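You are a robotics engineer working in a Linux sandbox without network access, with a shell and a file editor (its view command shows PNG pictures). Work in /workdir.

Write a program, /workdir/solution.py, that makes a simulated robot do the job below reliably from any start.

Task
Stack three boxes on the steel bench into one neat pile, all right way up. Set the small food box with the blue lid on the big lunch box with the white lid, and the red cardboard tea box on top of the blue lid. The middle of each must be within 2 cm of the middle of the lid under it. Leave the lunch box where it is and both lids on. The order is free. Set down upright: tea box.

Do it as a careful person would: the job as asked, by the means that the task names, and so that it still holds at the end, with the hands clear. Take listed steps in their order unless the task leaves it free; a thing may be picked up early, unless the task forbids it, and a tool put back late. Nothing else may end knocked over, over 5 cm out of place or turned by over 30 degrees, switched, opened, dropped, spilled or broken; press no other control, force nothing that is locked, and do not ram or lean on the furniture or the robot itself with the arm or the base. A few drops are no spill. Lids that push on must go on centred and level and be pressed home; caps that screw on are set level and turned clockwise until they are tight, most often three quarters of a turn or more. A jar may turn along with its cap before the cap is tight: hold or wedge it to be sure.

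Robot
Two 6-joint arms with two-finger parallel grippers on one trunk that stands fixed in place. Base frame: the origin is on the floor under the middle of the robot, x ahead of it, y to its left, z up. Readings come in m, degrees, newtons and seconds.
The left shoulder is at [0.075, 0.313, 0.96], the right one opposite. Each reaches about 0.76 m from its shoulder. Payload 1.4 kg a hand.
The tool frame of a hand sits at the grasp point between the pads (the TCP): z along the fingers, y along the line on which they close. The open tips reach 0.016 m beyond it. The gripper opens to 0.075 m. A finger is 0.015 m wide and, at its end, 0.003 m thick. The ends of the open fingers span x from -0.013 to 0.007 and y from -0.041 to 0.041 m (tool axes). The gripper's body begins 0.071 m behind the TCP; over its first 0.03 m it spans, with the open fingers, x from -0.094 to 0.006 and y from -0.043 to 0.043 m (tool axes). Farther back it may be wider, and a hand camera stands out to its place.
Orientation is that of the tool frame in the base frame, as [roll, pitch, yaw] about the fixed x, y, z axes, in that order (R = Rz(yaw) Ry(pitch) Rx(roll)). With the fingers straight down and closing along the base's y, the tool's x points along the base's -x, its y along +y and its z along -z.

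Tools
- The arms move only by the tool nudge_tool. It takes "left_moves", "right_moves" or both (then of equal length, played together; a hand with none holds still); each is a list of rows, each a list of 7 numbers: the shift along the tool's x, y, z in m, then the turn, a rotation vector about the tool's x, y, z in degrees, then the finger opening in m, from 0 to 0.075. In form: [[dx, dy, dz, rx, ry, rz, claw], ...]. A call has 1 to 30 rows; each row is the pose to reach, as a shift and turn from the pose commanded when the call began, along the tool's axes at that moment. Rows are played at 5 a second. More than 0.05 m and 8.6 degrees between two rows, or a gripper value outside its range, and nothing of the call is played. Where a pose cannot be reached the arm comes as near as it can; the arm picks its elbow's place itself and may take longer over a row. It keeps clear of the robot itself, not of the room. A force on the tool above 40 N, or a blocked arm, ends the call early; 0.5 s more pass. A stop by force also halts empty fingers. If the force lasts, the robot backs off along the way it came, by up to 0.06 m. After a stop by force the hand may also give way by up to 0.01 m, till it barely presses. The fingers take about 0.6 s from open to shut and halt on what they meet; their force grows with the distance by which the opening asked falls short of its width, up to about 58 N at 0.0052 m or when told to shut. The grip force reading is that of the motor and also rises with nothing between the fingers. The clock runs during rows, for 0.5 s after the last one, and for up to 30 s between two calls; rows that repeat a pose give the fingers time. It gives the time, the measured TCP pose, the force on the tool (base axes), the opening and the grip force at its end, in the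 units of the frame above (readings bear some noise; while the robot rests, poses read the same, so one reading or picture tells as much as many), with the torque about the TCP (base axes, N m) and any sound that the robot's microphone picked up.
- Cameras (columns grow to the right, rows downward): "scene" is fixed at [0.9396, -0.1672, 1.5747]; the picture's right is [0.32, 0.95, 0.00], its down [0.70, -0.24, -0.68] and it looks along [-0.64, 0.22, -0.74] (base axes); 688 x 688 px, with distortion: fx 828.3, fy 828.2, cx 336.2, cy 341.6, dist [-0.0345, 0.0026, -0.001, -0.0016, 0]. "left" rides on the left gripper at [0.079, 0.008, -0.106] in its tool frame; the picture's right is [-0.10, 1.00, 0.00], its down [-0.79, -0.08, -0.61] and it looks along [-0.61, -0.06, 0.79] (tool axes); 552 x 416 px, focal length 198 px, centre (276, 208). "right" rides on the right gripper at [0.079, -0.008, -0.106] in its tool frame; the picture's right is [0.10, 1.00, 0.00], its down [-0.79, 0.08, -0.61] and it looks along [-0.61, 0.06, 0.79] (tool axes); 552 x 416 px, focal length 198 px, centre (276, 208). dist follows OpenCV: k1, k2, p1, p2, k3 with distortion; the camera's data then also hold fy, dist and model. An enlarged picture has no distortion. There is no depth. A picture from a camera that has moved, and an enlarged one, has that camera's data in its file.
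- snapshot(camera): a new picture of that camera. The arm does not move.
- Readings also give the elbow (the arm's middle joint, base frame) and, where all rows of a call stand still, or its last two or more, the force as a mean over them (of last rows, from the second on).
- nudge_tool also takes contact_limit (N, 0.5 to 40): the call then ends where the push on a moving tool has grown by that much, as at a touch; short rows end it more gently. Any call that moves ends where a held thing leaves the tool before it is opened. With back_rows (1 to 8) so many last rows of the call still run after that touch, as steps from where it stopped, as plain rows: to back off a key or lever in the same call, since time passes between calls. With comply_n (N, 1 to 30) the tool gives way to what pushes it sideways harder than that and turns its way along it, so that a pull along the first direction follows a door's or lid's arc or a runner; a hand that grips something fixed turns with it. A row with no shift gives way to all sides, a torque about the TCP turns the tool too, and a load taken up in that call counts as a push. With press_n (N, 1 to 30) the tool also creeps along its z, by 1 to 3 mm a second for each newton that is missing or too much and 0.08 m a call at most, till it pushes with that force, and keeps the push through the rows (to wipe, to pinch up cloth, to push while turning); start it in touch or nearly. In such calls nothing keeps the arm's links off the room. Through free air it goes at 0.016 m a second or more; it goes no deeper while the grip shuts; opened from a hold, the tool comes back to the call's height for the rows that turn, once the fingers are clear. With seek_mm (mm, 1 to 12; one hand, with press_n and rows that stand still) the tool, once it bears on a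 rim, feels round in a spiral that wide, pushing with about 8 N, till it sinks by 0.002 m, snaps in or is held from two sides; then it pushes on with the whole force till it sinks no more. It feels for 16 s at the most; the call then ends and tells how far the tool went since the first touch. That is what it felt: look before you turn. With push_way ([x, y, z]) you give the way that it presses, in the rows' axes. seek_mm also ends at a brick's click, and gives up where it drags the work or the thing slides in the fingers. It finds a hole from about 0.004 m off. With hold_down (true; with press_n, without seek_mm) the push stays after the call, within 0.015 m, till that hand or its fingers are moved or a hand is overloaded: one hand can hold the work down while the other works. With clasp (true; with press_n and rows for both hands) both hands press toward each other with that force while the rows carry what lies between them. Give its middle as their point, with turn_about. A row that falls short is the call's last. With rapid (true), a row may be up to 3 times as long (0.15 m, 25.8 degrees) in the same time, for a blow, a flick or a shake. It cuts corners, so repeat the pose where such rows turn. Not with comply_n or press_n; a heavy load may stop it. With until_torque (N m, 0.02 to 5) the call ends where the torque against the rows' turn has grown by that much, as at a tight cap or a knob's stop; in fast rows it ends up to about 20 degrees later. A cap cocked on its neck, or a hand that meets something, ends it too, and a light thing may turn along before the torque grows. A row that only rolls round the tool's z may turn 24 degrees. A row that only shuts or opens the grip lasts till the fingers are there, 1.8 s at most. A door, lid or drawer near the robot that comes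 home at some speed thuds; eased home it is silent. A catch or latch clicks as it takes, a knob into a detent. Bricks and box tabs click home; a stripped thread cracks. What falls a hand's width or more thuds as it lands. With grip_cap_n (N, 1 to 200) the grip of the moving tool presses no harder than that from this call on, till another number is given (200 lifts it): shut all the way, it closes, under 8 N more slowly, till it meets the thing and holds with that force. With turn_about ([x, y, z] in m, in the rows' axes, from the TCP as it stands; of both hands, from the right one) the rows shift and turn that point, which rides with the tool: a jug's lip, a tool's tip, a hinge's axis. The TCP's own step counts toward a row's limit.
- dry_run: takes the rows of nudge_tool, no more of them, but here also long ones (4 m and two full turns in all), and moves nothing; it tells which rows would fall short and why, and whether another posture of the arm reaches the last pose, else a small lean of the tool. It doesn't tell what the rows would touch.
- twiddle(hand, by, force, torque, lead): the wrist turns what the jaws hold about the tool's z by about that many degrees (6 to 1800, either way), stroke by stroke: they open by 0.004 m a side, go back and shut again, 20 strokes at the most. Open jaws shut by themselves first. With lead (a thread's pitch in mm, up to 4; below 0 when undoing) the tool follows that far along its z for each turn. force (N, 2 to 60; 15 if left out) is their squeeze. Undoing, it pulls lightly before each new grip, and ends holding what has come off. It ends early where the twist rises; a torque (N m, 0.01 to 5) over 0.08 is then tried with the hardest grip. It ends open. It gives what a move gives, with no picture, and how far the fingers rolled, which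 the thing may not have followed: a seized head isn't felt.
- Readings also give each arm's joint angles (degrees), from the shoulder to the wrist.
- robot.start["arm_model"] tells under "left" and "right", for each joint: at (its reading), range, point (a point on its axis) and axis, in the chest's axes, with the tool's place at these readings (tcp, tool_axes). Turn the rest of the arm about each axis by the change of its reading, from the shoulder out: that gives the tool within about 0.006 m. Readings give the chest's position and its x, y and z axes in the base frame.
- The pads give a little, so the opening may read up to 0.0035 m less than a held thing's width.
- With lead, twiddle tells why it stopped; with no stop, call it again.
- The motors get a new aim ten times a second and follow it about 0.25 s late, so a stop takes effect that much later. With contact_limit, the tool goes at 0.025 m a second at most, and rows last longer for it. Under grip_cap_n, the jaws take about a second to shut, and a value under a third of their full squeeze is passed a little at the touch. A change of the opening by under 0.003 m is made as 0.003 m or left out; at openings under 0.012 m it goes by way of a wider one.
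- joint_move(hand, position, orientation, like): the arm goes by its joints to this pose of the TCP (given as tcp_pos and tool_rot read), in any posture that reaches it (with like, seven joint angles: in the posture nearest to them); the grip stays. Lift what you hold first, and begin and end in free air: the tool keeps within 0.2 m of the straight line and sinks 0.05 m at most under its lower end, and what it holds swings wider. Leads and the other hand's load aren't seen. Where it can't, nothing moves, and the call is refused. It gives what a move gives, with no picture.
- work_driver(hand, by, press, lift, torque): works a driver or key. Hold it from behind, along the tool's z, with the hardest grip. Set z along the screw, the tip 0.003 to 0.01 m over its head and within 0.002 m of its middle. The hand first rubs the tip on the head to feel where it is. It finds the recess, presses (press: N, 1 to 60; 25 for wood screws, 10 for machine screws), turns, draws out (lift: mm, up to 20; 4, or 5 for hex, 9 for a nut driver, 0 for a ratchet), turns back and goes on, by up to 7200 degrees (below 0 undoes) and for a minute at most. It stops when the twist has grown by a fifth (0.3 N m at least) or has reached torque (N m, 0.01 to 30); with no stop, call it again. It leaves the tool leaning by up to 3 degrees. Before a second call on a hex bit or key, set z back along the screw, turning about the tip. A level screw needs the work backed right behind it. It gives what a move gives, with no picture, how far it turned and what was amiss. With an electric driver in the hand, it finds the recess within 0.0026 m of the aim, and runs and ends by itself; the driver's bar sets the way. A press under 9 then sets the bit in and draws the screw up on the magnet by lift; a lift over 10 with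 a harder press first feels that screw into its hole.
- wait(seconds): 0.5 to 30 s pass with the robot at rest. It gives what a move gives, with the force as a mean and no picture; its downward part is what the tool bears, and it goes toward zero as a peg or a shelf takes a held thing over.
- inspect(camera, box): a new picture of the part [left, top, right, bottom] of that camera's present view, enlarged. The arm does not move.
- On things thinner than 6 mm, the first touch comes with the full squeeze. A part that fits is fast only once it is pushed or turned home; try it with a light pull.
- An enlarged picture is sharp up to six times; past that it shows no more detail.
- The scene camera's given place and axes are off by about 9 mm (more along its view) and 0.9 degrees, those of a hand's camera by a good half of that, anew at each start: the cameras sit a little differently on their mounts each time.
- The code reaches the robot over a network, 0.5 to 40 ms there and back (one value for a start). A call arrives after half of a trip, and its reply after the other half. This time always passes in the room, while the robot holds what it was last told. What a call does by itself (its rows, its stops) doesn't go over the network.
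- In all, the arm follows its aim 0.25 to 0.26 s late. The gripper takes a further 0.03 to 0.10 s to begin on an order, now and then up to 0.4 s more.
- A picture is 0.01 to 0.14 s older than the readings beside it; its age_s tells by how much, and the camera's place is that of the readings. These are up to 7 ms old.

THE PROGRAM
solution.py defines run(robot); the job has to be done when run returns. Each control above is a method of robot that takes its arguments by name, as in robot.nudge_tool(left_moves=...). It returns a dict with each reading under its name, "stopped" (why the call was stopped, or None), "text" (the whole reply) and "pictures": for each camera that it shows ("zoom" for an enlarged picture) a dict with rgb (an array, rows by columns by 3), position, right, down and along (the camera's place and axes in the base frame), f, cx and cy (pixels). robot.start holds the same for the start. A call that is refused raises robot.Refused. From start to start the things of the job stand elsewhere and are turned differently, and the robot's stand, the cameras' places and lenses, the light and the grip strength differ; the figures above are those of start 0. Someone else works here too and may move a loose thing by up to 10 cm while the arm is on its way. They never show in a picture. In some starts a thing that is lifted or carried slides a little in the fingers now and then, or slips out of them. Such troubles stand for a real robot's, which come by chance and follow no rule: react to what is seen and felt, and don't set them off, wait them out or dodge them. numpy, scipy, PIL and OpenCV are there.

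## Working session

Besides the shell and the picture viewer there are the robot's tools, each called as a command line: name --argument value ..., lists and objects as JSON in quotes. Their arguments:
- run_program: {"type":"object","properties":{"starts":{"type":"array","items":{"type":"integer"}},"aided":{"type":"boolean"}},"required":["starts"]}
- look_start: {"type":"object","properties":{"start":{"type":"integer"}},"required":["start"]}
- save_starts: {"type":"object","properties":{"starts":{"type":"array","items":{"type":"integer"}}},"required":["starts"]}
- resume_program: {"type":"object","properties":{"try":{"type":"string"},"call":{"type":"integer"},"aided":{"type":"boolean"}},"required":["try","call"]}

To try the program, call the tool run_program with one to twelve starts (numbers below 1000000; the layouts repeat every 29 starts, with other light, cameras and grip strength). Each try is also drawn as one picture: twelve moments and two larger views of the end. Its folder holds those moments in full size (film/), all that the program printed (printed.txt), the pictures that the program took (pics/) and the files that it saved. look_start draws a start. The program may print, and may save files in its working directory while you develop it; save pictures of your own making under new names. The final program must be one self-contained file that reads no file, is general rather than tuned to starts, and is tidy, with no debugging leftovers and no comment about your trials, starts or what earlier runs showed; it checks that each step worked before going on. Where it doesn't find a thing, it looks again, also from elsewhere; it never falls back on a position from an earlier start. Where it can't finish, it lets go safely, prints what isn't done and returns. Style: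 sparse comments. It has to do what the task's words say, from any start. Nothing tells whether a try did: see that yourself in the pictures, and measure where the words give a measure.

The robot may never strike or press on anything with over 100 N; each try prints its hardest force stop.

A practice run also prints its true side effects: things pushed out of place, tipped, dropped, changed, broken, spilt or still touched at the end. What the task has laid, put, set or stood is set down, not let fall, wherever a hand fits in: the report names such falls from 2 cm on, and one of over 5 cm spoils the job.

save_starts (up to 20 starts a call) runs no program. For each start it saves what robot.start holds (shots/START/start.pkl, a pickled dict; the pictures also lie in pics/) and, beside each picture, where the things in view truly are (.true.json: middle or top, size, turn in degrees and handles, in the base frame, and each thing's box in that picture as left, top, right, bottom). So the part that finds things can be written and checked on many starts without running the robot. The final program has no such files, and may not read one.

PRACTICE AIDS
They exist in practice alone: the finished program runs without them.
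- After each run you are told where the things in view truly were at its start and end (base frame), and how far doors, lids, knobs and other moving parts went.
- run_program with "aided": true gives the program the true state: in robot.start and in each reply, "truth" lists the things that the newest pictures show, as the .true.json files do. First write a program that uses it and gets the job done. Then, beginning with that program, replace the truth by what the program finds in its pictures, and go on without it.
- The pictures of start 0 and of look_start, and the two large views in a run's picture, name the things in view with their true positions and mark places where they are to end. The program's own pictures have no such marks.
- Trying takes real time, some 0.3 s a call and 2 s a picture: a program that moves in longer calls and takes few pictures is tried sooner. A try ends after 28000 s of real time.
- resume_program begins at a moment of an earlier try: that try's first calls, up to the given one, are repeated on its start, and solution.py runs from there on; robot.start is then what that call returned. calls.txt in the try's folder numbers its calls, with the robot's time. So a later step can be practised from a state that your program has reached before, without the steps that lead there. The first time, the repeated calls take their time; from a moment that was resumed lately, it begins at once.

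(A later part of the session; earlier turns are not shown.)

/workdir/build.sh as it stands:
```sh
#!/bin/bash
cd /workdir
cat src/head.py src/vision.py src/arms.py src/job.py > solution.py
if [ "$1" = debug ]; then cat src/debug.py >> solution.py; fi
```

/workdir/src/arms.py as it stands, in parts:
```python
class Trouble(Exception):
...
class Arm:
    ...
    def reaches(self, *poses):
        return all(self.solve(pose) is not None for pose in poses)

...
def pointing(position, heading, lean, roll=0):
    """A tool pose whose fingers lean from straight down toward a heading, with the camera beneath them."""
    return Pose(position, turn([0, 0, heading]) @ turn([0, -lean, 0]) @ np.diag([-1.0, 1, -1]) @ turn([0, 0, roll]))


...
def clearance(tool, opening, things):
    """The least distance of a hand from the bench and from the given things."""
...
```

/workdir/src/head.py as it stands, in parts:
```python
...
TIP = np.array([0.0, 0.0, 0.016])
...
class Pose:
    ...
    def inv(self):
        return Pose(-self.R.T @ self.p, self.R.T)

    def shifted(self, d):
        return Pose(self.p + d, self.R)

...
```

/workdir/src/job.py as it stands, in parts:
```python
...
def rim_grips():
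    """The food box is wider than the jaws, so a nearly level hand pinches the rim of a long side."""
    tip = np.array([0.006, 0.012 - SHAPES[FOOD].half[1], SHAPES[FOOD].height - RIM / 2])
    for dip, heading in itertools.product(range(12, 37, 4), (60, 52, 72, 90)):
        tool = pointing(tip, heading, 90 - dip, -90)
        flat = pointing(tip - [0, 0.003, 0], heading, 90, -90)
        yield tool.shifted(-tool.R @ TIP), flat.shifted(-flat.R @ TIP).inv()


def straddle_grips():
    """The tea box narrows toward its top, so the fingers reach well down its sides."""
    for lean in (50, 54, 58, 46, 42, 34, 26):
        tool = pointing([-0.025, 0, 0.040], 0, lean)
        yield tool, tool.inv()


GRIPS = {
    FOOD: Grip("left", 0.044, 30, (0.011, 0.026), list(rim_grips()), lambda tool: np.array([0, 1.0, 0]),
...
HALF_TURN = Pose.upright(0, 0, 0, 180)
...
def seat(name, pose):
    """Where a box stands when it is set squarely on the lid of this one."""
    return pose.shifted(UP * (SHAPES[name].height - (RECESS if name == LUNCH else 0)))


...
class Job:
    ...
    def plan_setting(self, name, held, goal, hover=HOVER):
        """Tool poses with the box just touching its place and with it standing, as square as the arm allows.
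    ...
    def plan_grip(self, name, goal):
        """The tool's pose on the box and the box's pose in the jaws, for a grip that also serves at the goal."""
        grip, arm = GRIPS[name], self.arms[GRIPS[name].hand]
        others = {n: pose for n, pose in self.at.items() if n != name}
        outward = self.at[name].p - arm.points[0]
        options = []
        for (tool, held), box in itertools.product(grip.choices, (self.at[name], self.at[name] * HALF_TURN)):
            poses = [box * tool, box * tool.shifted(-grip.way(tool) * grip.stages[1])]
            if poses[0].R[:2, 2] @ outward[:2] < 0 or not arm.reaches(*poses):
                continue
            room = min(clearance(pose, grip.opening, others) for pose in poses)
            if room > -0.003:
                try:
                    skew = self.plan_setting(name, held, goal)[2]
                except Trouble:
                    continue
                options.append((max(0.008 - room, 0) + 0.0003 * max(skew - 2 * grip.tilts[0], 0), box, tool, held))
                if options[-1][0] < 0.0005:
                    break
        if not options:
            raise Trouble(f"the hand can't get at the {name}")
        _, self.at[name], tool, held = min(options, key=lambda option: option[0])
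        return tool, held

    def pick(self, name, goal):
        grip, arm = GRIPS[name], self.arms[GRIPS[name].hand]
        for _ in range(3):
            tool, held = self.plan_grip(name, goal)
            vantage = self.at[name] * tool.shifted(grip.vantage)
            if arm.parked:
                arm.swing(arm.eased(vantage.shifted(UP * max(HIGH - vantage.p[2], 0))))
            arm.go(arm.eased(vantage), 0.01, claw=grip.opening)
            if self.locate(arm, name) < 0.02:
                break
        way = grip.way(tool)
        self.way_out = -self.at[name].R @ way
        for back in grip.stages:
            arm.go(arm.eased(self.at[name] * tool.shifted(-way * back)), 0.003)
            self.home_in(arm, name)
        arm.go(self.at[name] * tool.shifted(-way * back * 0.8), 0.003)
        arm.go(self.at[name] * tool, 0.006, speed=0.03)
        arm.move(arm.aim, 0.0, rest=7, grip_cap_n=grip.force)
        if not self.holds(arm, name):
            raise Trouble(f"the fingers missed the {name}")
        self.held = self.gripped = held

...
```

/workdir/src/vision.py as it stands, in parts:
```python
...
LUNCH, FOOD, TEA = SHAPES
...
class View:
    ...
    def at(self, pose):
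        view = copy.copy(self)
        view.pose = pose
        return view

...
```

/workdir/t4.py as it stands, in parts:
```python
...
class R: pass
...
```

run_program --starts '[8,12,14,19,20,21]' --aided true

```text
start 8: the program ran to its end; ended at 125 s after 133 calls; force stops 0; side effects: none; picture: runs/019_start8/film.png
truly, at the start (base frame, m): food box middle [0.48, 0.27, 0.83], turned -90.0 degrees; lid middle [0.49, 0.04, 0.861], turned -90.0 degrees; tea box middle [0.481, -0.25, 0.839], turned 0.0 degrees; lid middle [0.48, 0.27, 0.859], turned -90.0 degrees; handleless tea cup middle [0.635, -0.285, 0.839], turned -90.0 degrees; tumbler middle [0.65, -0.2, 0.846], turned -90.0 degrees; teapot lid middle [0.67, -0.408, 0.903], turned 80.0 degrees; teapot middle [0.67, -0.41, 0.847], turned 80.0 degrees; lunch box middle [0.49, 0.04, 0.831], turned -90.0 degrees; mug middle [0.65, -0.075, 0.847], turned -70.0 degrees
truly, at the end (base frame, m): food box middle [0.488, 0.042, 0.896], turned -90.0 degrees; lid middle [0.49, 0.04, 0.861], turned -90.0 degrees; tea box middle [0.488, 0.043, 0.973], turned 92.0 degrees; lid middle [0.488, 0.042, 0.925], turned -90.0 degrees
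truly, parts that move: toaster browning dial turns from 0 (shut) to 250 (open) degrees: 100 at the start, 100 to 100 on the way, 100 at the end; toaster cancel button slides from 0 (shut) to 2 (open) mm: -0 at the start, -0 to -0 on the way, -0 at the end; top bench unit drawer slides from 0 (shut) to 605 (open) mm: 0 at the start, 0 to 0 on the way, 0 at the end; kettle switch turns from 0 (shut) to 14 (open) degrees: 0 at the start, 0 to 0 on the way, 0 at the end; second bench unit drawer slides from 0 (shut) to 605 (open) mm: 0 at the start, 0 to 0 on the way, 0 at the end; toaster lever slides from 0 (shut) to 76 (open) mm: -0 at the start, -0 to -0 on the way, -0 at the end
Done: the three boxes are stacked.

start 12: the program ran to its end; ended at 113 s after 116 calls; force stops 0; side effects: none; picture: runs/019_start12/film.png
truly, at the start (base frame, m): food box middle [0.53, 0.27, 0.83], turned -90.0 degrees; lid middle [0.54, 0.04, 0.861], turned -90.0 degrees; tea box middle [0.49, -0.176, 0.839], turned 0.0 degrees; lid middle [0.53, 0.27, 0.859], turned -90.0 degrees; handleless tea cup middle [0.685, -0.285, 0.839], turned -90.0 degrees; tumbler middle [0.7, -0.2, 0.846], turned -90.0 degrees; teapot lid middle [0.72, -0.408, 0.903], turned 80.0 degrees; teapot middle [0.72, -0.41, 0.847], turned 80.0 degrees; lunch box middle [0.54, 0.04, 0.831], turned -90.0 degrees; mug middle [0.7, -0.075, 0.847], turned -70.0 degrees
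truly, at the end (base frame, m): food box middle [0.544, 0.039, 0.896], turned -90.0 degrees; lid middle [0.54, 0.04, 0.861], turned -90.0 degrees; tea box middle [0.544, 0.044, 0.973], turned 85.0 degrees; lid middle [0.544, 0.039, 0.925], turned -90.0 degrees
truly, parts that move: top bench unit drawer slides from 0 (shut) to 605 (open) mm: 0 at the start, 0 to 0 on the way, 0 at the end; second bench unit drawer slides from 0 (shut) to 605 (open) mm: 0 at the start, 0 to 0 on the way, 0 at the end; toaster browning dial turns from 0 (shut) to 250 (open) degrees: 100 at the start, 100 to 100 on the way, 100 at the end; toaster lever slides from 0 (shut) to 76 (open) mm: -0 at the start, -0 to -0 on the way, -0 at the end; kettle switch turns from 0 (shut) to 14 (open) degrees: 0 at the start, 0 to 0 on the way, 0 at the end; kettle lid turns from 0 (shut) to 82 (open) degrees: -0 at the start, -0 to -0 on the way, -0 at the end
Done: the three boxes are stacked.

start 14: the program ran to its end; ended at 155 s after 162 calls; force stops 0; side effects: none; picture: runs/019_start14/film.png
truly, at the start (base frame, m): food box middle [0.48, 0.22, 0.83], turned -90.0 degrees; lid middle [0.49, -0.01, 0.861], turned -90.0 degrees; tea box middle [0.442, -0.176, 0.839], turned 0.0 degrees; lid middle [0.48, 0.22, 0.859], turned -90.0 degrees; lunch box middle [0.49, -0.01, 0.831], turned -90.0 degrees; mug middle [0.65, -0.125, 0.847], turned -70.0 degrees
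truly, at the end (base frame, m): food box middle [0.489, -0.009, 0.896], turned -89.0 degrees; lid middle [0.49, -0.01, 0.861], turned -90.0 degrees; tea box middle [0.488, -0.006, 0.973], turned 93.0 degrees; lid middle [0.489, -0.009, 0.925], turned -89.0 degrees
truly, parts that move: toaster cancel button slides from 0 (shut) to 2 (open) mm: -0 at the start, -0 to -0 on the way, -0 at the end; toaster browning dial turns from 0 (shut) to 250 (open) degrees: 100 at the start, 100 to 100 on the way, 100 at the end; top bench unit drawer slides from 0 (shut) to 605 (open) mm: 0 at the start, 0 to 0 on the way, 0 at the end; second bench unit drawer slides from 0 (shut) to 605 (open) mm: 0 at the start, 0 to 0 on the way, 0 at the end; toaster lever slides from 0 (shut) to 76 (open) mm: -0 at the start, -0 to -0 on the way, -0 at the end; kettle switch turns from 0 (shut) to 14 (open) degrees: 0 at the start, 0 to 0 on the way, 0 at the end
Trying again: the right arm was stopped (stopped in row 6 (right hand): the held thing left the tool; the commanded pose is now the measured one).
Done: the three boxes are stacked.

start 19: the program ran to its end; ended at 124 s after 125 calls; force stops 0; side effects: none; picture: runs/019_start19/film.png
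truly, at the start (base frame, m): food box middle [0.43, 0.22, 0.83], turned -90.0 degrees; lid middle [0.44, -0.01, 0.861], turned -90.0 degrees; tea box middle [0.459, -0.209, 0.839], turned 0.0 degrees; lid middle [0.43, 0.22, 0.859], turned -90.0 degrees; handleless tea cup middle [0.585, -0.335, 0.839], turned -90.0 degrees; tumbler middle [0.6, -0.25, 0.846], turned -90.0 degrees; teapot lid middle [0.62, -0.458, 0.903], turned 80.0 degrees; mug middle [0.6, -0.125, 0.847], turned -70.0 degrees; teapot middle [0.62, -0.46, 0.847], turned 80.0 degrees; lunch box middle [0.44, -0.01, 0.831], turned -90.0 degrees; top bench unit drawer middle [0.597, -0.022, 0.688], slid to 0.0 (shut 0.0, open 0.605); measuring jug middle [0.8, -0.385, 0.862], turned 10.0 degrees; mug middle [0.66, -0.01, 0.847], turned -120.0 degrees; toaster lever middle [0.806, -0.21, 0.926], slid to -0.0 (shut 0.0, open 0.076); handleless tea cup middle [0.755, -0.055, 0.839], turned -90.0 degrees; toaster middle [0.837, -0.21, 0.895], turned -90.0 degrees
truly, at the end (base frame, m): food box middle [0.442, -0.013, 0.896], turned -89.0 degrees; lid middle [0.44, -0.01, 0.861], turned -90.0 degrees; tea box middle [0.443, -0.011, 0.973], turned 93.0 degrees; lid middle [0.442, -0.013, 0.925], turned -89.0 degrees; teapot lid middle [0.62, -0.458, 0.903], turned 80.0 degrees
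truly, parts that move: top bench unit drawer slides from 0 (shut) to 605 (open) mm: 0 at the start, 0 to 0 on the way, 0 at the end; toaster lever slides from 0 (shut) to 76 (open) mm: -0 at the start, -0 to -0 on the way, -0 at the end; second bench unit drawer slides from 0 (shut) to 605 (open) mm: 0 at the start, 0 to 0 on the way, 0 at the end; kettle switch turns from 0 (shut) to 14 (open) degrees: 0 at the start, 0 to 0 on the way, 0 at the end; toaster browning dial turns from 0 (shut) to 250 (open) degrees: 100 at the start, 100 to 100 on the way, 100 at the end; kettle lid turns from 0 (shut) to 82 (open) degrees: -0 at the start, -0 to -0 on the way, -0 at the end
Done: the three boxes are stacked.

start 20: the program ran to its end; ended at 115 s after 117 calls; force stops 0; side effects: none; picture: runs/019_start20/film.png
truly, at the start (base frame, m): food box middle [0.43, 0.22, 0.83], turned -90.0 degrees; lid middle [0.44, -0.01, 0.861], turned -90.0 degrees; tea box middle [0.428, -0.272, 0.839], turned 1.0 degrees; lid middle [0.43, 0.22, 0.859], turned -90.0 degrees; handleless tea cup middle [0.585, -0.335, 0.839], turned -90.0 degrees; tumbler middle [0.6, -0.25, 0.846], turned -90.0 degrees; teapot lid middle [0.62, -0.458, 0.903], turned 80.0 degrees; mug middle [0.6, -0.125, 0.847], turned -70.0 degrees; teapot middle [0.62, -0.46, 0.847], turned 80.0 degrees; lunch box middle [0.44, -0.01, 0.831], turned -90.0 degrees; toaster browning dial middle [0.697, -0.24, 0.838], turned to 100.0 degrees (shut 0.0, open 250.0); toaster cancel button middle [0.7, -0.18, 0.838], slid to -0.0 (shut 0.0, open 0.002); top bench unit drawer middle [0.597, -0.022, 0.688], slid to 0.0 (shut 0.0, open 0.605); mug middle [0.66, -0.01, 0.847], turned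 -120.0 degrees; measuring jug middle [0.8, -0.385, 0.862], turned 10.0 degrees; toaster lever middle [0.806, -0.21, 0.926], slid to -0.0 (shut 0.0, open 0.076)
truly, at the end (base frame, m): food box middle [0.441, -0.009, 0.896], turned -88.0 degrees; lid middle [0.44, -0.01, 0.861], turned -90.0 degrees; tea box middle [0.443, -0.009, 0.973], turned 91.0 degrees; lid middle [0.441, -0.009, 0.925], turned -88.0 degrees
truly, parts that move: toaster browning dial turns from 0 (shut) to 250 (open) degrees: 100 at the start, 100 to 100 on the way, 100 at the end; toaster cancel button slides from 0 (shut) to 2 (open) mm: -0 at the start, -0 to -0 on the way, -0 at the end; top bench unit drawer slides from 0 (shut) to 605 (open) mm: 0 at the start, 0 to 0 on the way, 0 at the end; toaster lever slides from 0 (shut) to 76 (open) mm: -0 at the start, -0 to -0 on the way, -0 at the end; second bench unit drawer slides from 0 (shut) to 605 (open) mm: 0 at the start, 0 to 0 on the way, 0 at the end; kettle switch turns from 0 (shut) to 14 (open) degrees: 0 at the start, 0 to 0 on the way, 0 at the end
Done: the three boxes are stacked.

start 21: the program ran to its end; ended at 77 s after 89 calls; force stops 0; side effects: none; picture: runs/019_start21/film.png
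truly, at the start (base frame, m): food box middle [0.48, 0.22, 0.83], turned -90.0 degrees; lid middle [0.49, -0.01, 0.861], turned -90.0 degrees; tea box middle [0.494, -0.16, 0.839], turned 0.0 degrees; lid middle [0.48, 0.22, 0.859], turned -90.0 degrees; handleless tea cup middle [0.635, -0.335, 0.839], turned -90.0 degrees; tumbler middle [0.65, -0.25, 0.846], turned -90.0 degrees; lunch box middle [0.49, -0.01, 0.831], turned -90.0 degrees; mug middle [0.65, -0.125, 0.847], turned -70.0 degrees; teapot lid middle [0.67, -0.458, 0.903], turned 80.0 degrees; teapot middle [0.67, -0.46, 0.847], turned 80.0 degrees; top bench unit drawer middle [0.647, -0.022, 0.688], slid to 0.0 (shut 0.0, open 0.605); mug middle [0.71, -0.01, 0.847], turned -120.0 degrees
truly, at the end (base frame, m): food box middle [0.49, -0.006, 0.896], turned -89.0 degrees; lid middle [0.49, -0.01, 0.861], turned -90.0 degrees; tea box middle [0.494, -0.16, 0.839], turned 0.0 degrees; lid middle [0.49, -0.006, 0.925], turned -89.0 degrees
truly, parts that move: top bench unit drawer slides from 0 (shut) to 605 (open) mm: 0 at the start, 0 to 0 on the way, 0 at the end; second bench unit drawer slides from 0 (shut) to 605 (open) mm: 0 at the start, 0 to 0 on the way, 0 at the end; toaster browning dial turns from 0 (shut) to 250 (open) degrees: 100 at the start, 100 to 100 on the way, 100 at the end
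Trying again: the hand can't get at the tea box.
Trying again: the hand can't get at the tea box.
Trying again: the hand can't get at the tea box.
Trying again: the hand can't get at the tea box.
Trying again: the hand can't get at the tea box.
Trying again: the hand can't get at the tea box.
Trying again: the hand can't get at the tea box.
Not done: too many attempts failed.
```

```bash
cd /workdir && ./sm 019 | grep -v "can't get"; W=190 ./lg 019_start14 72 125 all | grep -v " track\| search\|watch\|shift" | sed 's/food [^|]*| //; s/| lunc.*//' | head -40; for s in 8 12 14 19 20; do grep "held tea\|picked tea" runs/019_start$s/log.txt | sed 's/  */ /g; s/=>.*RELERR/REL/; s/=>.*//' | cut -c1-140; done; grep survey runs/019_start21/log.txt | tail -1; cat t4.py
```

```text
== runs/019_start12
 110.8 PRINT Done: the three boxes are stacked.
   short: 0  offsets 3 2 RELERR [-1. -0. -0.]  RELERR [ 1. -3. 0.] 
== runs/019_start14
  99.8 STOPPED stopped in row 6 (right hand): the held thing left the tool; the commanded pose is now the measured one
 105.2 PRINT Trying again: the right arm was stopped (stopped in row 6 (right hand): the held thing left the tool; the commanded pose is now the measu
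 152.5 PRINT Done: the three boxes are stacked.
   short: 0  offsets 2 2 RELERR [-0. 0. -0.]  RELERR [ 3. -4. 0.] 
== runs/019_start19
 121.4 PRINT Done: the three boxes are stacked.
   short: 0  offsets 2 1 RELERR [-1. 1. -0.]  RELERR [ 0. -3. 0.] 
== runs/019_start20
 111.6 PRINT Done: the three boxes are stacked.
   short: 0  offsets 2 6 RELERR [0. 1. 0.]  RELERR [ 2. -4. 0.] 
== runs/019_start21
  72.2 PRINT Not done: too many attempts failed.
   short: 0  offsets 4 inf RELERR [-1. -0. -0.]  RELERR [-4. 0. 0.] 
== runs/019_start8
 123.2 PRINT Done: the three boxes are stacked.
   short: 0  offsets 2 0 RELERR [-0. -2. -0.]  RELERR [ 0. -1. 0.] 
 75.2 go r 1 calls [0.371 -0.184 0.968] miss [-1. -1. 2.] lag [-1. -1. -2.] w 0.075 F [0.6, -1.1, 2.4]
 75.2 locate tea q [0.89 0.84 0.72] #14 [0.456 -0.183 0.8 ] y1.0 off 0 err [10. -15. -8.] [1.9 0.3 -4.3]
 75.2 true tea [0.442, -0.176, 0.839] y0.0 
 80.9 go r 5 calls [0.368 -0.185 0.898] miss [-2. -0. -3.] lag [-1. -0. 3.] w 0.075 F [-1.8, -0.9, -1.6]
 80.9 home_in tea q [0.74] #15 [0.456 -0.183 0.8 ] y1.0 off 0 err [11. -13. -10.] [1.8 0.2 -4.3]
 80.9 true tea [0.442, -0.176, 0.839] y0.0 
 82.3 go r 1 calls [0.387 -0.183 0.875] miss [0. -1. 1.] lag [-0. -1. -3.] w 0.075 F [-1.1, 0.7, 1.8]
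 82.3 home_in tea q [0.71] #16 [0.456 -0.183 0.8 ] y1.0 off 0 err [11. -12. -10.] [1.8 0.2 -4.3]
 82.3 true tea [0.442, -0.176, 0.839] y0.0 
 87.8 go r 5 calls [0.394 -0.186 0.865] miss [3. 1. 4.] lag [1. -1. 3.] w 0.075 F [2.5, 2.2, -1.0]
 91.3 go r 2 calls [0.433 -0.183 0.841] miss [-2. -1. -1.] lag [2. -1. -0.] w 0.075 F [-3.4, -0.3, 0.0]
 94.1 picked tea w 0.0644 q [24. 8. 0. 142. -18. 106. 20.]
 96.3 go r 2 calls [0.435 -0.183 0.863] miss [-1. -1. -3.] lag [9. 3. 10.] w 0.0644 F [-2.0, -0.7, -2.9]
 96.3 held tea q [0.6 0. 0.32 0.79 0.77] #19 w 0.0644 drot [0.2 2.4 0.6] dp [7. -0. -2.] => [0.449 -0.189 0.82 ] y-0.4 t2.8 err [8. -18. -8.] 
 96.3 true tea [0.443, -0.174, 0.859] y0.0 t2 
 99.8 STOPPED stopped in row 6 (right hand): the held thing left the tool; the commanded pose is now the measured one
 105.2 PRINT Trying again: the right arm was stopped (stopped in row 6 (right hand): the held thing left the tool; the commanded pose is now the measured one).
 105.2 survey lunc [0.501 -0.02 0.8 ] y91.0 | tea [0.443 -0.184 0.8 ] y3.3 offsets 2 inf RELERR [-0. 0. -0.] tilt 0/0 RELERR [4. 2. 0.] tilt 0/0
 105.2 true tea [0.429, -0.176, 0.839] y2.0 
 105.2 plan tea dip 40 heading 0
 109.0 go r 1 calls [0.36 -0.187 0.969] miss [-1. -1. 1.] lag [-1. -1. -3.] w 0.0747 F [0.1, 0.1, 2.3]
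 109.0 locate tea q [0.86 0.83 0.71] #20 [0.443 -0.184 0.8 ] y3.3 off 0 err [12. -15. -9.] [1.5 0.3 -4.5]
 109.0 true tea [0.429, -0.176, 0.839] y2.0 
 110.8 go r 1 calls [0.352 -0.19 0.895] miss [1. 1. -1.] lag [-1. -0. -3.] w 0.0747 F [-0.5, -1.0, 2.4]
 110.8 home_in tea q [0.73] #21 [0.443 -0.184 0.8 ] y3.3 off 0 err [12. -16. -10.] [1.5 0.3 -4.5]
 110.8 true tea [0.429, -0.176, 0.839] y2.0 
 115.3 go r 4 calls [0.374 -0.188 0.875] miss [1. 0. 1.] lag [1. -0. -1.] w 0.0747 F [1.5, 1.0, -0.1]
 115.3 home_in tea q [0.76] #22 [0.443 -0.184 0.8 ] y3.3 off 0 err [13. -14. -10.] [1.5 0.2 -4.5]
 115.3 true tea [0.429, -0.176, 0.839] y2.0 
 120.3 go r 5 calls [0.384 -0.187 0.867] miss [0. -0. 1.] lag [-1. 1. -1.] w 0.0747 F [1.0, 0.4, 1.3]
 122.6 go r 1 calls [0.414 -0.185 0.838] miss [4. -0. 2.] lag [3. 1. 1.] w 0.0747 F [-3.0, 0.1, 1.5]
 90.1 picked tea box w 0.0646 q [ 7. 14. 0. 138. -22. 91. 8.]
 92.5 held tea box q [0.48 0.44 0.42 0.74 0.53] #22 w 0.0646 drot [ 2.1 -4.3 -0.4] dp [3. 2. 2.] 
 105.0 held tea box q [0.64 0.49 0.3 0.03 0.7 ] #25 w 0.0629 drot [ 2.1 0.3 -0.4] dp [-4. 0. -1.] REL [ 1. -2. 4.] tilt 6/6
 109.1 held tea box q [0.73 0.51 0.35 0.54 0.48] #28 w 0.0629 drot [-0.4 -0.8 1.7] dp [-4. 1. 1.] REL [ 0. -1. 4.] tilt 4/3
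 80.7 picked tea box w 0.0643 q [ 23. 17. 0. 139. -36. 111. 18.]
 83.1 held tea box q [0.6 0.36 0.58 0.83 0.82] #16 w 0.0643 drot [ 0.7 0.7 -0.7] dp [ 2. 0. -5.] 
 93.8 held tea box q [0.71 0.69 0.44 0. 0.42] #19 w 0.0643 drot [ 0.9 -1.3 0.1] dp [ 8. -1. -3.] REL [-1. 1. 5.] tilt 3/6
 96.7 held tea box q [0.71 0.35 0.5 0. 0.42] #22 w 0.0643 drot [-0.4 -0.6 1.1] dp [ 8. -0. -4.] REL [-2. -3. 5.] tilt 3/4
 94.1 picked tea box w 0.0644 q [ 24. 8. 0. 142. -18. 106. 20.]
 96.3 held tea box q [0.6 0. 0.32 0.79 0.77] #19 w 0.0644 drot [0.2 2.4 0.6] dp [ 7. -0. -2.] 
 125.2 picked tea box w 0.0644 q [ 26. 5. 0. 146. -19. 106. 19.]
 127.5 held tea box q [0.58 0. 0.25 0.79 0.78] #25 w 0.0639 drot [-1. -1.3 0.4] dp [9. 0. 9.] 
 136.7 held tea box q [0.8 0.63 0.32 0. 0.64] #28 w 0.0639 drot [-0. 0.8 0.5] dp [10. -1. 10.] REL [-1. -1. 4.] tilt 4/5
 139.4 held tea box q [0.78 0.53 0.34 0. 0.67] #31 w 0.0639 drot [-0.2 0.9 0.7] dp [11. -0. 10.] REL [-1. -2. 3.] tilt 2/3
 92.8 picked tea box w 0.0649 q [ 13. 15. 0. 138. -22. 96. 7.]
 95.2 held tea box q [0.5 0.2 0.19 0.74 0.54] #16 w 0.0649 drot [ 1.1 -3.2 -0.4] dp [-12. 0. -5.] 
 104.3 held tea box q [0.53 0.6 0.29 0.25 0.75] #19 w 0.0649 drot [ 0.4 -2.6 0.9] dp [-17. -0. -9.] REL [-3. -2. 6.] tilt 2/1
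 107.4 held tea box q [0.59 0.56 0.3 0.69 0.58] #22 w 0.0649 drot [ 0.5 -3.2 -0.3] dp [-18. 0. -8.] REL [-0. -1. 4.] tilt 1/0
 81.2 picked tea box w 0.0642 q [ 5. 6. 0. 148. -20. 93. 4.]
 83.5 held tea box q [0.6 0.53 0.42 0.86 0.6 ] #16 w 0.0642 drot [ 1.6 -1.6 -0.3] dp [-7. 0. -9.] 
 92.5 held tea box q [0.67 0.58 0.24 0.25 0.64] #19 w 0.0642 drot [-0.1 4.8 -0.1] dp [-5. 1. -3.] REL [ 0. -3. 5.] tilt 9/7
 96.2 held tea box q [0.66 0.52 0.25 0.11 0.57] #22 w 0.0642 drot [-0.2 5.2 0.2] dp [-6. 1. -4.] REL [ 1. -3. 6.] tilt 3/0
  72.2 survey lunc [ 0.465 -0.009  0.8  ] y88.8 t0.0 | food [ 0.463 -0.005  0.866] y-91.5 t0.0 | tea  [ 0.463 -0.158  0.8  ] y-2.8 t0.0 offsets 4 inf RELERR [-1. -0. -0.] tilt 0/0 RELERR [-4.  0.  0.] tilt 0/0
from dev import *
import sys
class R: pass
t=time.time()
for s in [s for s in STARTS if s<29][int(sys.argv[1])::int(sys.argv[2])]:
    st,tr=load(s);o=[];t0=time.time()
    r=R();r.start=st;j=Job(r);j.at={LUNCH:tr['lunch'],FOOD:tr['food'],TEA:tr['tea']}
    if s==0:
        for a in j.arms.values(): print([a.reaches(pointing([x, y * a.side, HIGH], -15 * a.side, 10)) for x,y in [(0.28, 0.20), (0.36, 0.16), (0.32, 0.28), (0.30, 0.10)]],[j.arms[h].reaches(pointing([x, y, HIGH + 0.06], -15 * j.arms[h].side, 30)) for h, x, y in [("right", 0.40, -0.20), ("left", 0.40, 0.16), ("right", 0.40, -0.36),("left", 0.40, 0.30), ("right", 0.34, -0.06), ("left", 0.34, 0.04)]])
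    g=seat(LUNCH,tr['lunch'])
    try:
        tool,held=j.plan_grip(FOOD,g);a,_,sk=j.plan_setting(FOOD,held,g);o.append('dip %.0f hd %.0f set %.0f skew %d'%(tool.tilt-90,np.degrees(np.arctan2(tool.R[1,2],tool.R[0,2])),a.tilt-90,sk))
        j.at[FOOD]=g;g=seat(FOOD,g)
        tool,held=j.plan_grip(TEA,g);a,_,sk=j.plan_setting(TEA,held,g);o.append('lean %.0f set %.0f skew %d room %.0f'%(180-tool.tilt,180-a.tilt,sk,1000*clearance(j.at[TEA]*tool,OPEN,{n:p for n,p in j.at.items() if n!=TEA})))
        j.at[TEA]=Pose.upright(*(g.p+[0.015,0,0]),(a*held).yaw)
        tool,held=j.plan_grip(TEA,g);v=j.at[TEA]*tool.shifted(GRIPS[TEA].vantage);e=j.arms['right'].eased(v);o.append('regrip lean %.0f v %s swing %s'%(180-tool.tilt,round(e.yaw-v.yaw),j.arms['right'].reaches(e)))
    except Trouble as e: o.append(str(e))
    print(s,' | '.join(o),'%.1fs'%(time.time()-t0))
```

```bash
cd /workdir && python - <<'E'
p='src/job.py'; s=open(p).read()
old=s[s.index('def straddle_grips'):s.index('GRIPS = {')]
new='''def straddle_grips():
    """The tea box narrows toward its top, so the fingers reach as far down its sides as there is room."""
    for higher, aside, lean in itertools.product((0, 0.008, 0.016, 0.023), (0, 0.003, -0.003), (50, 54, 58, 42, 34)):
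        tool = pointing([-0.025, 0, 0.040 + higher], 0, lean)
        yield tool.shifted([0, aside, 0]), tool.inv(), 0.35 * higher + 0.5 * abs(aside)


'''
s=s.replace(old,new)
s=s.replace("flat.shifted(-flat.R @ TIP).inv()\n","flat.shifted(-flat.R @ TIP).inv(), 0\n")
old=s[s.index('        options = []\n'):s.index('    def pick(')]
new='''        least, best = np.inf, None
        for (tool, held, cost), box in itertools.product(grip.choices, (self.at[name], self.at[name] * HALF_TURN)):
            poses = [box * tool, box * tool.shifted(-grip.way(tool) * grip.stages[1])]
            if cost > least - 0.0005 or poses[0].R[:2, 2] @ outward[:2] < 0 or not arm.reaches(*poses):
                continue
            room = min(clearance(pose, grip.opening, others) for pose in poses)
            try:
                skew = self.plan_setting(name, held, goal)[2]
            except Trouble:
                continue
            cost += max(0.006 - room, 0) + 0.0003 * max(skew - 2 * grip.tilts[0], 0)
            if room > -0.004 and cost < least:
                least, best = cost, (box, tool, held)
        if best is None:
            raise Trouble(f"the hand can't get at the {name}")
        self.at[name], tool, held = best
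        return tool, held

'''
s=s.replace(old,new)
open(p,'w').write(s)
s=open('t4.py').read()
s=s[:s.index("    if s==0:")]+s[s.index("    g=seat(LUNCH"):]
s=s.replace("o.append('lean %.0f set %.0f skew %d room %.0f'%(180-tool.tilt,","o.append('z %.0f y %.0f lean %.0f set %.0f skew %d room %.0f'%(tool.p[2]*1000,tool.p[1]*1000,180-tool.tilt,")
open('t4.py','w').write(s)
E
(python t4.py 0 2 > v/o0.txt & python t4.py 1 2 > v/o1.txt; wait); sort -n v/o0.txt v/o1.txt
```

```text
0 dip 12 hd 52 set 6 skew 6 | z 40 y -3 lean 58 set 58 skew 0 room 3 | regrip lean 50 v -18 swing True 0.5s
1 dip 12 hd 52 set 6 skew 6 | z 40 y 0 lean 50 set 50 skew 0 room 25 | regrip lean 50 v -18 swing True 0.1s
2 dip 16 hd 52 set 6 skew 6 | z 40 y 0 lean 50 set 50 skew 0 room 25 | regrip lean 50 v -6 swing True 0.1s
3 dip 12 hd 52 set 6 skew 6 | z 40 y 0 lean 50 set 50 skew 0 room 25 | regrip lean 50 v -18 swing True 0.1s
4 dip 12 hd 52 set 6 skew 6 | z 40 y 0 lean 50 set 50 skew 0 room 25 | regrip lean 50 v -18 swing True 0.1s
5 dip 16 hd 52 set 6 skew 6 | z 40 y 0 lean 50 set 50 skew 0 room 25 | regrip lean 50 v -6 swing True 0.1s
6 dip 12 hd 52 set 6 skew 6 | z 40 y 0 lean 50 set 50 skew 0 room 25 | regrip lean 50 v -18 swing True 0.1s
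7 dip 12 hd 52 set 6 skew 6 | z 40 y 0 lean 50 set 50 skew 0 room 18 | regrip lean 50 v -18 swing True 0.1s
8 dip 12 hd 60 set 6 skew 6 | z 40 y 0 lean 50 set 50 skew 0 room 25 | regrip lean 50 v -18 swing True 0.1s
9 dip 12 hd 60 set 6 skew 6 | z 40 y 0 lean 50 set 50 skew 0 room 25 | regrip lean 50 v -18 swing True 0.1s
10 dip 12 hd 60 set 6 skew 6 | z 40 y 0 lean 50 set 50 skew 0 room 25 | regrip lean 50 v -18 swing True 0.1s
11 dip 16 hd 52 set 6 skew 6 | z 40 y 0 lean 50 set 50 skew 0 room 25 | regrip lean 50 v -6 swing True 0.1s
12 dip 12 hd 60 set 6 skew 6 | z 40 y 0 lean 58 set 58 skew 5 room 8 | regrip lean 58 v -18 swing True 0.5s
13 dip 16 hd 52 set 6 skew 6 | z 40 y 0 lean 50 set 50 skew 0 room 25 | regrip lean 50 v -6 swing True 0.1s
14 dip 12 hd 52 set 6 skew 6 | z 40 y 0 lean 50 set 50 skew 0 room 22 | regrip lean 50 v -18 swing True 0.1s
15 dip 12 hd 60 set 6 skew 6 | z 40 y 0 lean 50 set 50 skew 0 room 25 | regrip lean 50 v -18 swing True 0.1s
16 dip 12 hd 52 set 6 skew 6 | z 40 y 0 lean 50 set 50 skew 0 room 25 | regrip lean 50 v -18 swing True 0.1s
17 dip 12 hd 60 set 6 skew 6 | z 40 y 0 lean 58 set 58 skew 5 room 8 | regrip lean 58 v -18 swing True 0.5s
18 dip 12 hd 60 set 6 skew 6 | z 40 y 0 lean 50 set 50 skew 0 room 25 | regrip lean 50 v -18 swing True 0.1s
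19 dip 16 hd 52 set 6 skew 6 | z 40 y 0 lean 50 set 50 skew 0 room 25 | regrip lean 50 v -6 swing True 0.1s
20 dip 16 hd 52 set 6 skew 6 | z 40 y 0 lean 50 set 50 skew 0 room 25 | regrip lean 50 v -6 swing True 0.1s
21 dip 12 hd 52 set 6 skew 6 | z 40 y -3 lean 58 set 58 skew 0 room 1 | regrip lean 50 v -18 swing True 0.8s
23 dip 16 hd 60 set 6 skew 6 | z 40 y 0 lean 50 set 50 skew 0 room 25 | regrip lean 50 v -18 swing True 0.1s
24 dip 12 hd 52 set 6 skew 6 | z 40 y 0 lean 50 set 50 skew 0 room 25 | regrip lean 50 v -18 swing True 0.1s
25 dip 12 hd 60 set 6 skew 6 | z 40 y 0 lean 50 set 50 skew 0 room 25 | regrip lean 50 v -18 swing True 0.1s
27 dip 20 hd 60 set 6 skew 6 | z 40 y 0 lean 50 set 50 skew 0 room 25 | regrip lean 50 v -12 swing True 0.1s
28 dip 16 hd 60 set 6 skew 6 | z 40 y 0 lean 50 set 50 skew 0 room 25 | regrip lean 50 v -18 swing True 0.1s
```

```bash
cd /workdir && ./build.sh debug && python -c "import solution"
```

```text
(no output)
```

run_program --starts '[21,23,25,27,28,29,30,31]' --aided true

```text
start 21: the program ran to its end; ended at 104 s after 110 calls; force stops 0; side effects: none; picture: runs/020_start21/film.png
truly, at the start (base frame, m): food box middle [0.48, 0.22, 0.83], turned -90.0 degrees; lid middle [0.49, -0.01, 0.861], turned -90.0 degrees; tea box middle [0.494, -0.16, 0.839], turned 0.0 degrees; lid middle [0.48, 0.22, 0.859], turned -90.0 degrees; handleless tea cup middle [0.635, -0.335, 0.839], turned -90.0 degrees; tumbler middle [0.65, -0.25, 0.846], turned -90.0 degrees; lunch box middle [0.49, -0.01, 0.831], turned -90.0 degrees; mug middle [0.65, -0.125, 0.847], turned -70.0 degrees; teapot lid middle [0.67, -0.458, 0.903], turned 80.0 degrees; teapot middle [0.67, -0.46, 0.847], turned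 80.0 degrees; top bench unit drawer middle [0.647, -0.022, 0.688], slid to 0.0 (shut 0.0, open 0.605); mug middle [0.71, -0.01, 0.847], turned -120.0 degrees
truly, at the end (base frame, m): food box middle [0.489, -0.008, 0.896], turned -88.0 degrees; lid middle [0.49, -0.01, 0.861], turned -90.0 degrees; tea box middle [0.494, -0.16, 0.839], turned 0.0 degrees; lid middle [0.489, -0.008, 0.925], turned -88.0 degrees
truly, parts that move: top bench unit drawer slides from 0 (shut) to 605 (open) mm: 0 at the start, 0 to 0 on the way, 0 at the end; second bench unit drawer slides from 0 (shut) to 605 (open) mm: 0 at the start, 0 to 0 on the way, 0 at the end; toaster browning dial turns from 0 (shut) to 250 (open) degrees: 100 at the start, 100 to 100 on the way, 100 at the end
Trying again: the tea box has moved.
Trying again: the hand can't get at the tea box.
Trying again: the hand can't get at the tea box.
Trying again: the hand can't get at the tea box.
Trying again: the hand can't get at the tea box.
Trying again: the hand can't get at the tea box.
Trying again: the hand can't get at the tea box.
Not done: too many attempts failed.

start 23: the program ran to its end; ended at 115 s after 120 calls; force stops 0; side effects: none; picture: runs/020_start23/film.png
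truly, at the start (base frame, m): food box middle [0.48, 0.17, 0.83], turned -90.0 degrees; lid middle [0.49, -0.06, 0.861], turned -90.0 degrees; tea box middle [0.398, -0.254, 0.839], turned 0.0 degrees; lid middle [0.48, 0.17, 0.859], turned -90.0 degrees; lunch box middle [0.49, -0.06, 0.831], turned -90.0 degrees; mug middle [0.65, -0.175, 0.847], turned -70.0 degrees
truly, at the end (base frame, m): food box middle [0.49, -0.059, 0.896], turned -89.0 degrees; lid middle [0.49, -0.06, 0.861], turned -90.0 degrees; tea box middle [0.492, -0.054, 0.973], turned 92.0 degrees; lid middle [0.49, -0.059, 0.925], turned -89.0 degrees
truly, parts that move: toaster cancel button slides from 0 (shut) to 2 (open) mm: -0 at the start, -0 to -0 on the way, -0 at the end; top bench unit drawer slides from 0 (shut) to 605 (open) mm: 0 at the start, 0 to 0 on the way, 0 at the end; second bench unit drawer slides from 0 (shut) to 605 (open) mm: 0 at the start, 0 to 0 on the way, 0 at the end; toaster browning dial turns from 0 (shut) to 250 (open) degrees: 100 at the start, 100 to 100 on the way, 100 at the end; kettle switch turns from 0 (shut) to 14 (open) degrees: 0 at the start, 0 to 0 on the way, 0 at the end; toaster lever slides from 0 (shut) to 76 (open) mm: -0 at the start, -0 to -0 on the way, -0 at the end
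Done: the three boxes are stacked.

start 25: the program ran to its end; ended at 149 s after 158 calls; force stops 0; side effects: none; picture: runs/020_start25/film.png
truly, at the start (base frame, m): food box middle [0.48, 0.27, 0.83], turned -90.0 degrees; lid middle [0.49, 0.04, 0.861], turned -90.0 degrees; tea box middle [0.508, -0.225, 0.839], turned 0.0 degrees; lid middle [0.48, 0.27, 0.859], turned -90.0 degrees; handleless tea cup middle [0.635, -0.285, 0.839], turned -90.0 degrees; tumbler middle [0.65, -0.2, 0.846], turned -90.0 degrees; teapot lid middle [0.67, -0.408, 0.903], turned 80.0 degrees; teapot middle [0.67, -0.41, 0.847], turned 80.0 degrees; mug middle [0.65, -0.075, 0.847], turned -70.0 degrees; lunch box middle [0.49, 0.04, 0.831], turned -90.0 degrees; toaster browning dial middle [0.747, -0.19, 0.838], turned to 100.0 degrees (shut 0.0, open 250.0); toaster cancel button middle [0.75, -0.13, 0.838], slid to -0.0 (shut 0.0, open 0.002); measuring jug middle [0.85, -0.335, 0.862], turned 10.0 degrees
truly, at the end (base frame, m): food box middle [0.495, 0.042, 0.896], turned -89.0 degrees; lid middle [0.49, 0.04, 0.861], turned -90.0 degrees; tea box middle [0.494, 0.045, 0.973], turned 86.0 degrees; lid middle [0.495, 0.042, 0.925], turned -89.0 degrees
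truly, parts that move: toaster browning dial turns from 0 (shut) to 250 (open) degrees: 100 at the start, 100 to 100 on the way, 100 at the end; toaster cancel button slides from 0 (shut) to 2 (open) mm: -0 at the start, -0 to -0 on the way, -0 at the end; top bench unit drawer slides from 0 (shut) to 605 (open) mm: 0 at the start, 0 to 0 on the way, 0 at the end; kettle switch turns from 0 (shut) to 14 (open) degrees: 0 at the start, 0 to 0 on the way, 0 at the end; second bench unit drawer slides from 0 (shut) to 605 (open) mm: 0 at the start, 0 to 0 on the way, 0 at the end; toaster lever slides from 0 (shut) to 76 (open) mm: -0 at the start, -0 to -0 on the way, -0 at the end
Trying again: the right arm was stopped (stopped in row 6 (right hand): the held thing left the tool; the commanded pose is now the measured one).
Done: the three boxes are stacked.

start 27: the program ran to its end; ended at 118 s after 121 calls; force stops 0; side effects: none; picture: runs/020_start27/film.png
truly, at the start (base frame, m): food box middle [0.43, 0.17, 0.83], turned -90.0 degrees; lid middle [0.44, -0.06, 0.861], turned -90.0 degrees; tea box middle [0.396, -0.387, 0.839], turned 0.0 degrees; lid middle [0.43, 0.17, 0.859], turned -90.0 degrees; lunch box middle [0.44, -0.06, 0.831], turned -90.0 degrees; mug middle [0.6, -0.175, 0.847], turned -70.0 degrees; tumbler middle [0.6, -0.3, 0.846], turned -90.0 degrees; handleless tea cup middle [0.585, -0.385, 0.839], turned -90.0 degrees; mug middle [0.66, -0.06, 0.847], turned -120.0 degrees; sponge middle [0.62, 0.265, 0.816]
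truly, at the end (base frame, m): food box middle [0.445, -0.062, 0.896], turned -89.0 degrees; lid middle [0.44, -0.06, 0.861], turned -90.0 degrees; tea box middle [0.445, -0.063, 0.973], turned 89.0 degrees; lid middle [0.445, -0.062, 0.925], turned -89.0 degrees
truly, parts that move: top bench unit drawer slides from 0 (shut) to 605 (open) mm: 0 at the start, 0 to 0 on the way, 0 at the end; kettle switch turns from 0 (shut) to 14 (open) degrees: 0 at the start, 0 to 0 on the way, 0 at the end; second bench unit drawer slides from 0 (shut) to 605 (open) mm: 0 at the start, 0 to 0 on the way, 0 at the end; toaster browning dial turns from 0 (shut) to 250 (open) degrees: 100 at the start, 100 to 100 on the way, 100 at the end; toaster lever slides from 0 (shut) to 76 (open) mm: -0 at the start, -0 to -0 on the way, -0 at the end; kettle lid turns from 0 (shut) to 82 (open) degrees: -0 at the start, -0 to -0 on the way, -0 at the end
Done: the three boxes are stacked.

start 28: the program ran to its end; ended at 114 s after 117 calls; force stops 0; side effects: none; picture: runs/020_start28/film.png
truly, at the start (base frame, m): food box middle [0.48, 0.17, 0.83], turned -90.0 degrees; lid middle [0.49, -0.06, 0.861], turned -90.0 degrees; tea box middle [0.387, -0.31, 0.839], turned 0.0 degrees; lid middle [0.48, 0.17, 0.859], turned -90.0 degrees; lunch box middle [0.49, -0.06, 0.831], turned -90.0 degrees; mug middle [0.65, -0.175, 0.847], turned -70.0 degrees; tumbler middle [0.65, -0.3, 0.846], turned -90.0 degrees
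truly, at the end (base frame, m): food box middle [0.495, -0.061, 0.896], turned -89.0 degrees; lid middle [0.49, -0.06, 0.861], turned -90.0 degrees; tea box middle [0.495, -0.055, 0.973], turned 91.0 degrees; lid middle [0.495, -0.061, 0.925], turned -89.0 degrees
truly, parts that move: top bench unit drawer slides from 0 (shut) to 605 (open) mm: 0 at the start, 0 to 0 on the way, 0 at the end; second bench unit drawer slides from 0 (shut) to 605 (open) mm: 0 at the start, 0 to 0 on the way, 0 at the end; kettle switch turns from 0 (shut) to 14 (open) degrees: 0 at the start, 0 to 0 on the way, 0 at the end; toaster browning dial turns from 0 (shut) to 250 (open) degrees: 100 at the start, 100 to 100 on the way, 100 at the end; toaster lever slides from 0 (shut) to 76 (open) mm: -0 at the start, -0 to -0 on the way, -0 at the end
Done: the three boxes are stacked.

start 29: the program crashed; ended at 122 s after 125 calls; force stops 0; side effects: none; picture: runs/020_start29/film.png
truly, at the start (base frame, m): food box middle [0.48, 0.22, 0.83], turned -90.0 degrees; lid middle [0.49, -0.01, 0.861], turned -90.0 degrees; tea box middle [0.509, -0.169, 0.839], turned 0.0 degrees; lid middle [0.48, 0.22, 0.859], turned -90.0 degrees; handleless tea cup middle [0.635, -0.335, 0.839], turned -90.0 degrees; tumbler middle [0.65, -0.25, 0.846], turned -90.0 degrees; lunch box middle [0.49, -0.01, 0.831], turned -90.0 degrees; mug middle [0.65, -0.125, 0.847], turned -70.0 degrees; teapot middle [0.67, -0.46, 0.847], turned 80.0 degrees; toaster browning dial middle [0.747, -0.24, 0.838], turned to 100.0 degrees (shut 0.0, open 250.0); toaster cancel button middle [0.75, -0.18, 0.838], slid to -0.0 (shut 0.0, open 0.002); top bench unit drawer middle [0.647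, -0.022, 0.688], slid to 0.0 (shut 0.0, open 0.605); mug middle [0.71, -0.01, 0.847], turned -120.0 degrees
truly, at the end (base frame, m): food box middle [0.492, -0.016, 0.896], turned -90.0 degrees; lid middle [0.49, -0.01, 0.861], turned -90.0 degrees; tea box middle [0.489, -0.002, 0.973], turned 89.0 degrees; lid middle [0.492, -0.016, 0.925], turned -90.0 degrees; lunch box middle [0.49, -0.01, 0.831], turned -90.0 degrees; mug middle [0.65, -0.125, 0.847], turned -70.0 degrees; tumbler middle [0.65, -0.25, 0.846], turned -90.0 degrees; mug middle [0.71, -0.01, 0.847], turned -120.0 degrees; handleless tea cup middle [0.635, -0.335, 0.839], turned -90.0 degrees; toaster cancel button middle [0.75, -0.18, 0.838], slid to -0.0 (shut 0.0, open 0.002); toaster browning dial middle [0.747, -0.24, 0.838], turned to 100.0 degrees (shut 0.0, open 250.0); handleless tea cup middle [0.805, -0.055, 0.839], turned -90.0 degrees; toaster lever middle [0.856, -0.21, 0.926], slid to -0.0 (shut 0.0, open 0.076); top bench unit drawer middle [0.647, -0.022, 0.688], slid to 0.0 (shut 0.0, open 0.605); teaspoon middle [0.69, 0.13, 0.807], turned -10.0 degrees; teapot lid middle [0.67, -0.458, 0.903], turned 80.0 degrees
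truly, parts that move: toaster browning dial turns from 0 (shut) to 250 (open) degrees: 100 at the start, 100 to 100 on the way, 100 at the end; toaster cancel button slides from 0 (shut) to 2 (open) mm: -0 at the start, -0 to -0 on the way, -0 at the end; top bench unit drawer slides from 0 (shut) to 605 (open) mm: 0 at the start, 0 to 0 on the way, 0 at the end; kettle switch turns from 0 (shut) to 14 (open) degrees: 0 at the start, 0 to 0 on the way, 0 at the end; second bench unit drawer slides from 0 (shut) to 605 (open) mm: 0 at the start, 0 to 0 on the way, 0 at the end; toaster lever slides from 0 (shut) to 76 (open) mm: -0 at the start, -0 to -0 on the way, -0 at the end
Trying again: the right arm can't reach.
Done: the three boxes are stacked.
Traceback (most recent call last):
  File "solution.py", line 1220, in run
    try: _run(_Spy(robot))
         ~~~~^^^^^^^^^^^^^
  File "solution.py", line 1135, in run
    arm.park()
    ~~~~~~~~^^
  File "solution.py", line 615, in park
    self.swing(pointing([0.20, 0.52 * self.side, HIGH], 60 * self.side, 12))
    ~~~~~~~~~~^^^^^^^^^^^^^^^^^^^^^^^^^^^^^^^^^^^^^^^^^^^^^^^^^^^^^^^^^^^^^^
  File "solution.py", line 598, in swing
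    raise Trouble(f"the {self.hand} arm can't reach")
<run_path>.Trouble: the right arm can't reach

start 30: the program ran to its end; ended at 111 s after 116 calls; force stops 0; side effects: none; picture: runs/020_start30/film.png
truly, at the start (base frame, m): food box middle [0.48, 0.22, 0.83], turned -90.0 degrees; lid middle [0.49, -0.01, 0.861], turned -90.0 degrees; tea box middle [0.478, -0.315, 0.839], turned 0.0 degrees; lid middle [0.48, 0.22, 0.859], turned -90.0 degrees; lunch box middle [0.49, -0.01, 0.831], turned -90.0 degrees; mug middle [0.65, -0.125, 0.847], turned -70.0 degrees
truly, at the end (base frame, m): food box middle [0.492, -0.01, 0.896], turned -89.0 degrees; lid middle [0.49, -0.01, 0.861], turned -90.0 degrees; tea box middle [0.492, -0.005, 0.973], turned 91.0 degrees; lid middle [0.492, -0.01, 0.925], turned -89.0 degrees
truly, parts that move: toaster cancel button slides from 0 (shut) to 2 (open) mm: -0 at the start, -0 to -0 on the way, -0 at the end; toaster browning dial turns from 0 (shut) to 250 (open) degrees: 100 at the start, 100 to 100 on the way, 100 at the end; top bench unit drawer slides from 0 (shut) to 605 (open) mm: 0 at the start, 0 to 0 on the way, 0 at the end; second bench unit drawer slides from 0 (shut) to 605 (open) mm: 0 at the start, 0 to 0 on the way, 0 at the end; toaster lever slides from 0 (shut) to 76 (open) mm: -0 at the start, -0 to -0 on the way, -0 at the end
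Done: the three boxes are stacked.

start 31: the program ran to its end; ended at 145 s after 154 calls; force stops 0; side effects: none; picture: runs/020_start31/film.png
truly, at the start (base frame, m): food box middle [0.43, 0.22, 0.83], turned -90.0 degrees; lid middle [0.44, -0.01, 0.861], turned -90.0 degrees; tea box middle [0.407, -0.272, 0.839], turned 0.0 degrees; lid middle [0.43, 0.22, 0.859], turned -90.0 degrees; handleless tea cup middle [0.585, -0.335, 0.839], turned -90.0 degrees; tumbler middle [0.6, -0.25, 0.846], turned -90.0 degrees; teapot lid middle [0.62, -0.458, 0.903], turned 80.0 degrees; mug middle [0.6, -0.125, 0.847], turned -70.0 degrees; teapot middle [0.62, -0.46, 0.847], turned 80.0 degrees; lunch box middle [0.44, -0.01, 0.831], turned -90.0 degrees; top bench unit drawer middle [0.597, -0.022, 0.688], slid to 0.0 (shut 0.0, open 0.605); measuring jug middle [0.8, -0.385, 0.862], turned 10.0 degrees; mug middle [0.66, -0.01, 0.847], turned -120.0 degrees; toaster lever middle [0.806, -0.21, 0.926], slid to -0.0 (shut 0.0, open 0.076); handleless tea cup middle [0.755, -0.055, 0.839], turned -90.0 degrees; toaster middle [0.837, -0.21, 0.895], turned -90.0 degrees
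truly, at the end (base frame, m): food box middle [0.441, -0.01, 0.896], turned -90.0 degrees; lid middle [0.44, -0.01, 0.861], turned -90.0 degrees; tea box middle [0.443, -0.005, 0.973], turned 89.0 degrees; lid middle [0.441, -0.01, 0.925], turned -90.0 degrees; teapot lid middle [0.62, -0.458, 0.903], turned 80.0 degrees
truly, parts that move: top bench unit drawer slides from 0 (shut) to 605 (open) mm: 0 at the start, 0 to 0 on the way, 0 at the end; toaster lever slides from 0 (shut) to 76 (open) mm: -0 at the start, -0 to -0 on the way, -0 at the end; second bench unit drawer slides from 0 (shut) to 605 (open) mm: 0 at the start, 0 to 0 on the way, 0 at the end; kettle switch turns from 0 (shut) to 14 (open) degrees: 0 at the start, 0 to 0 on the way, 0 at the end; toaster browning dial turns from 0 (shut) to 250 (open) degrees: 100 at the start, 100 to 100 on the way, 100 at the end; kettle lid turns from 0 (shut) to 82 (open) degrees: -0 at the start, -0 to -0 on the way, -0 at the end
Trying again: the right arm was stopped (stopped in row 5 (right hand): the held thing left the tool; the commanded pose is now the measured one).
Done: the three boxes are stacked.
```

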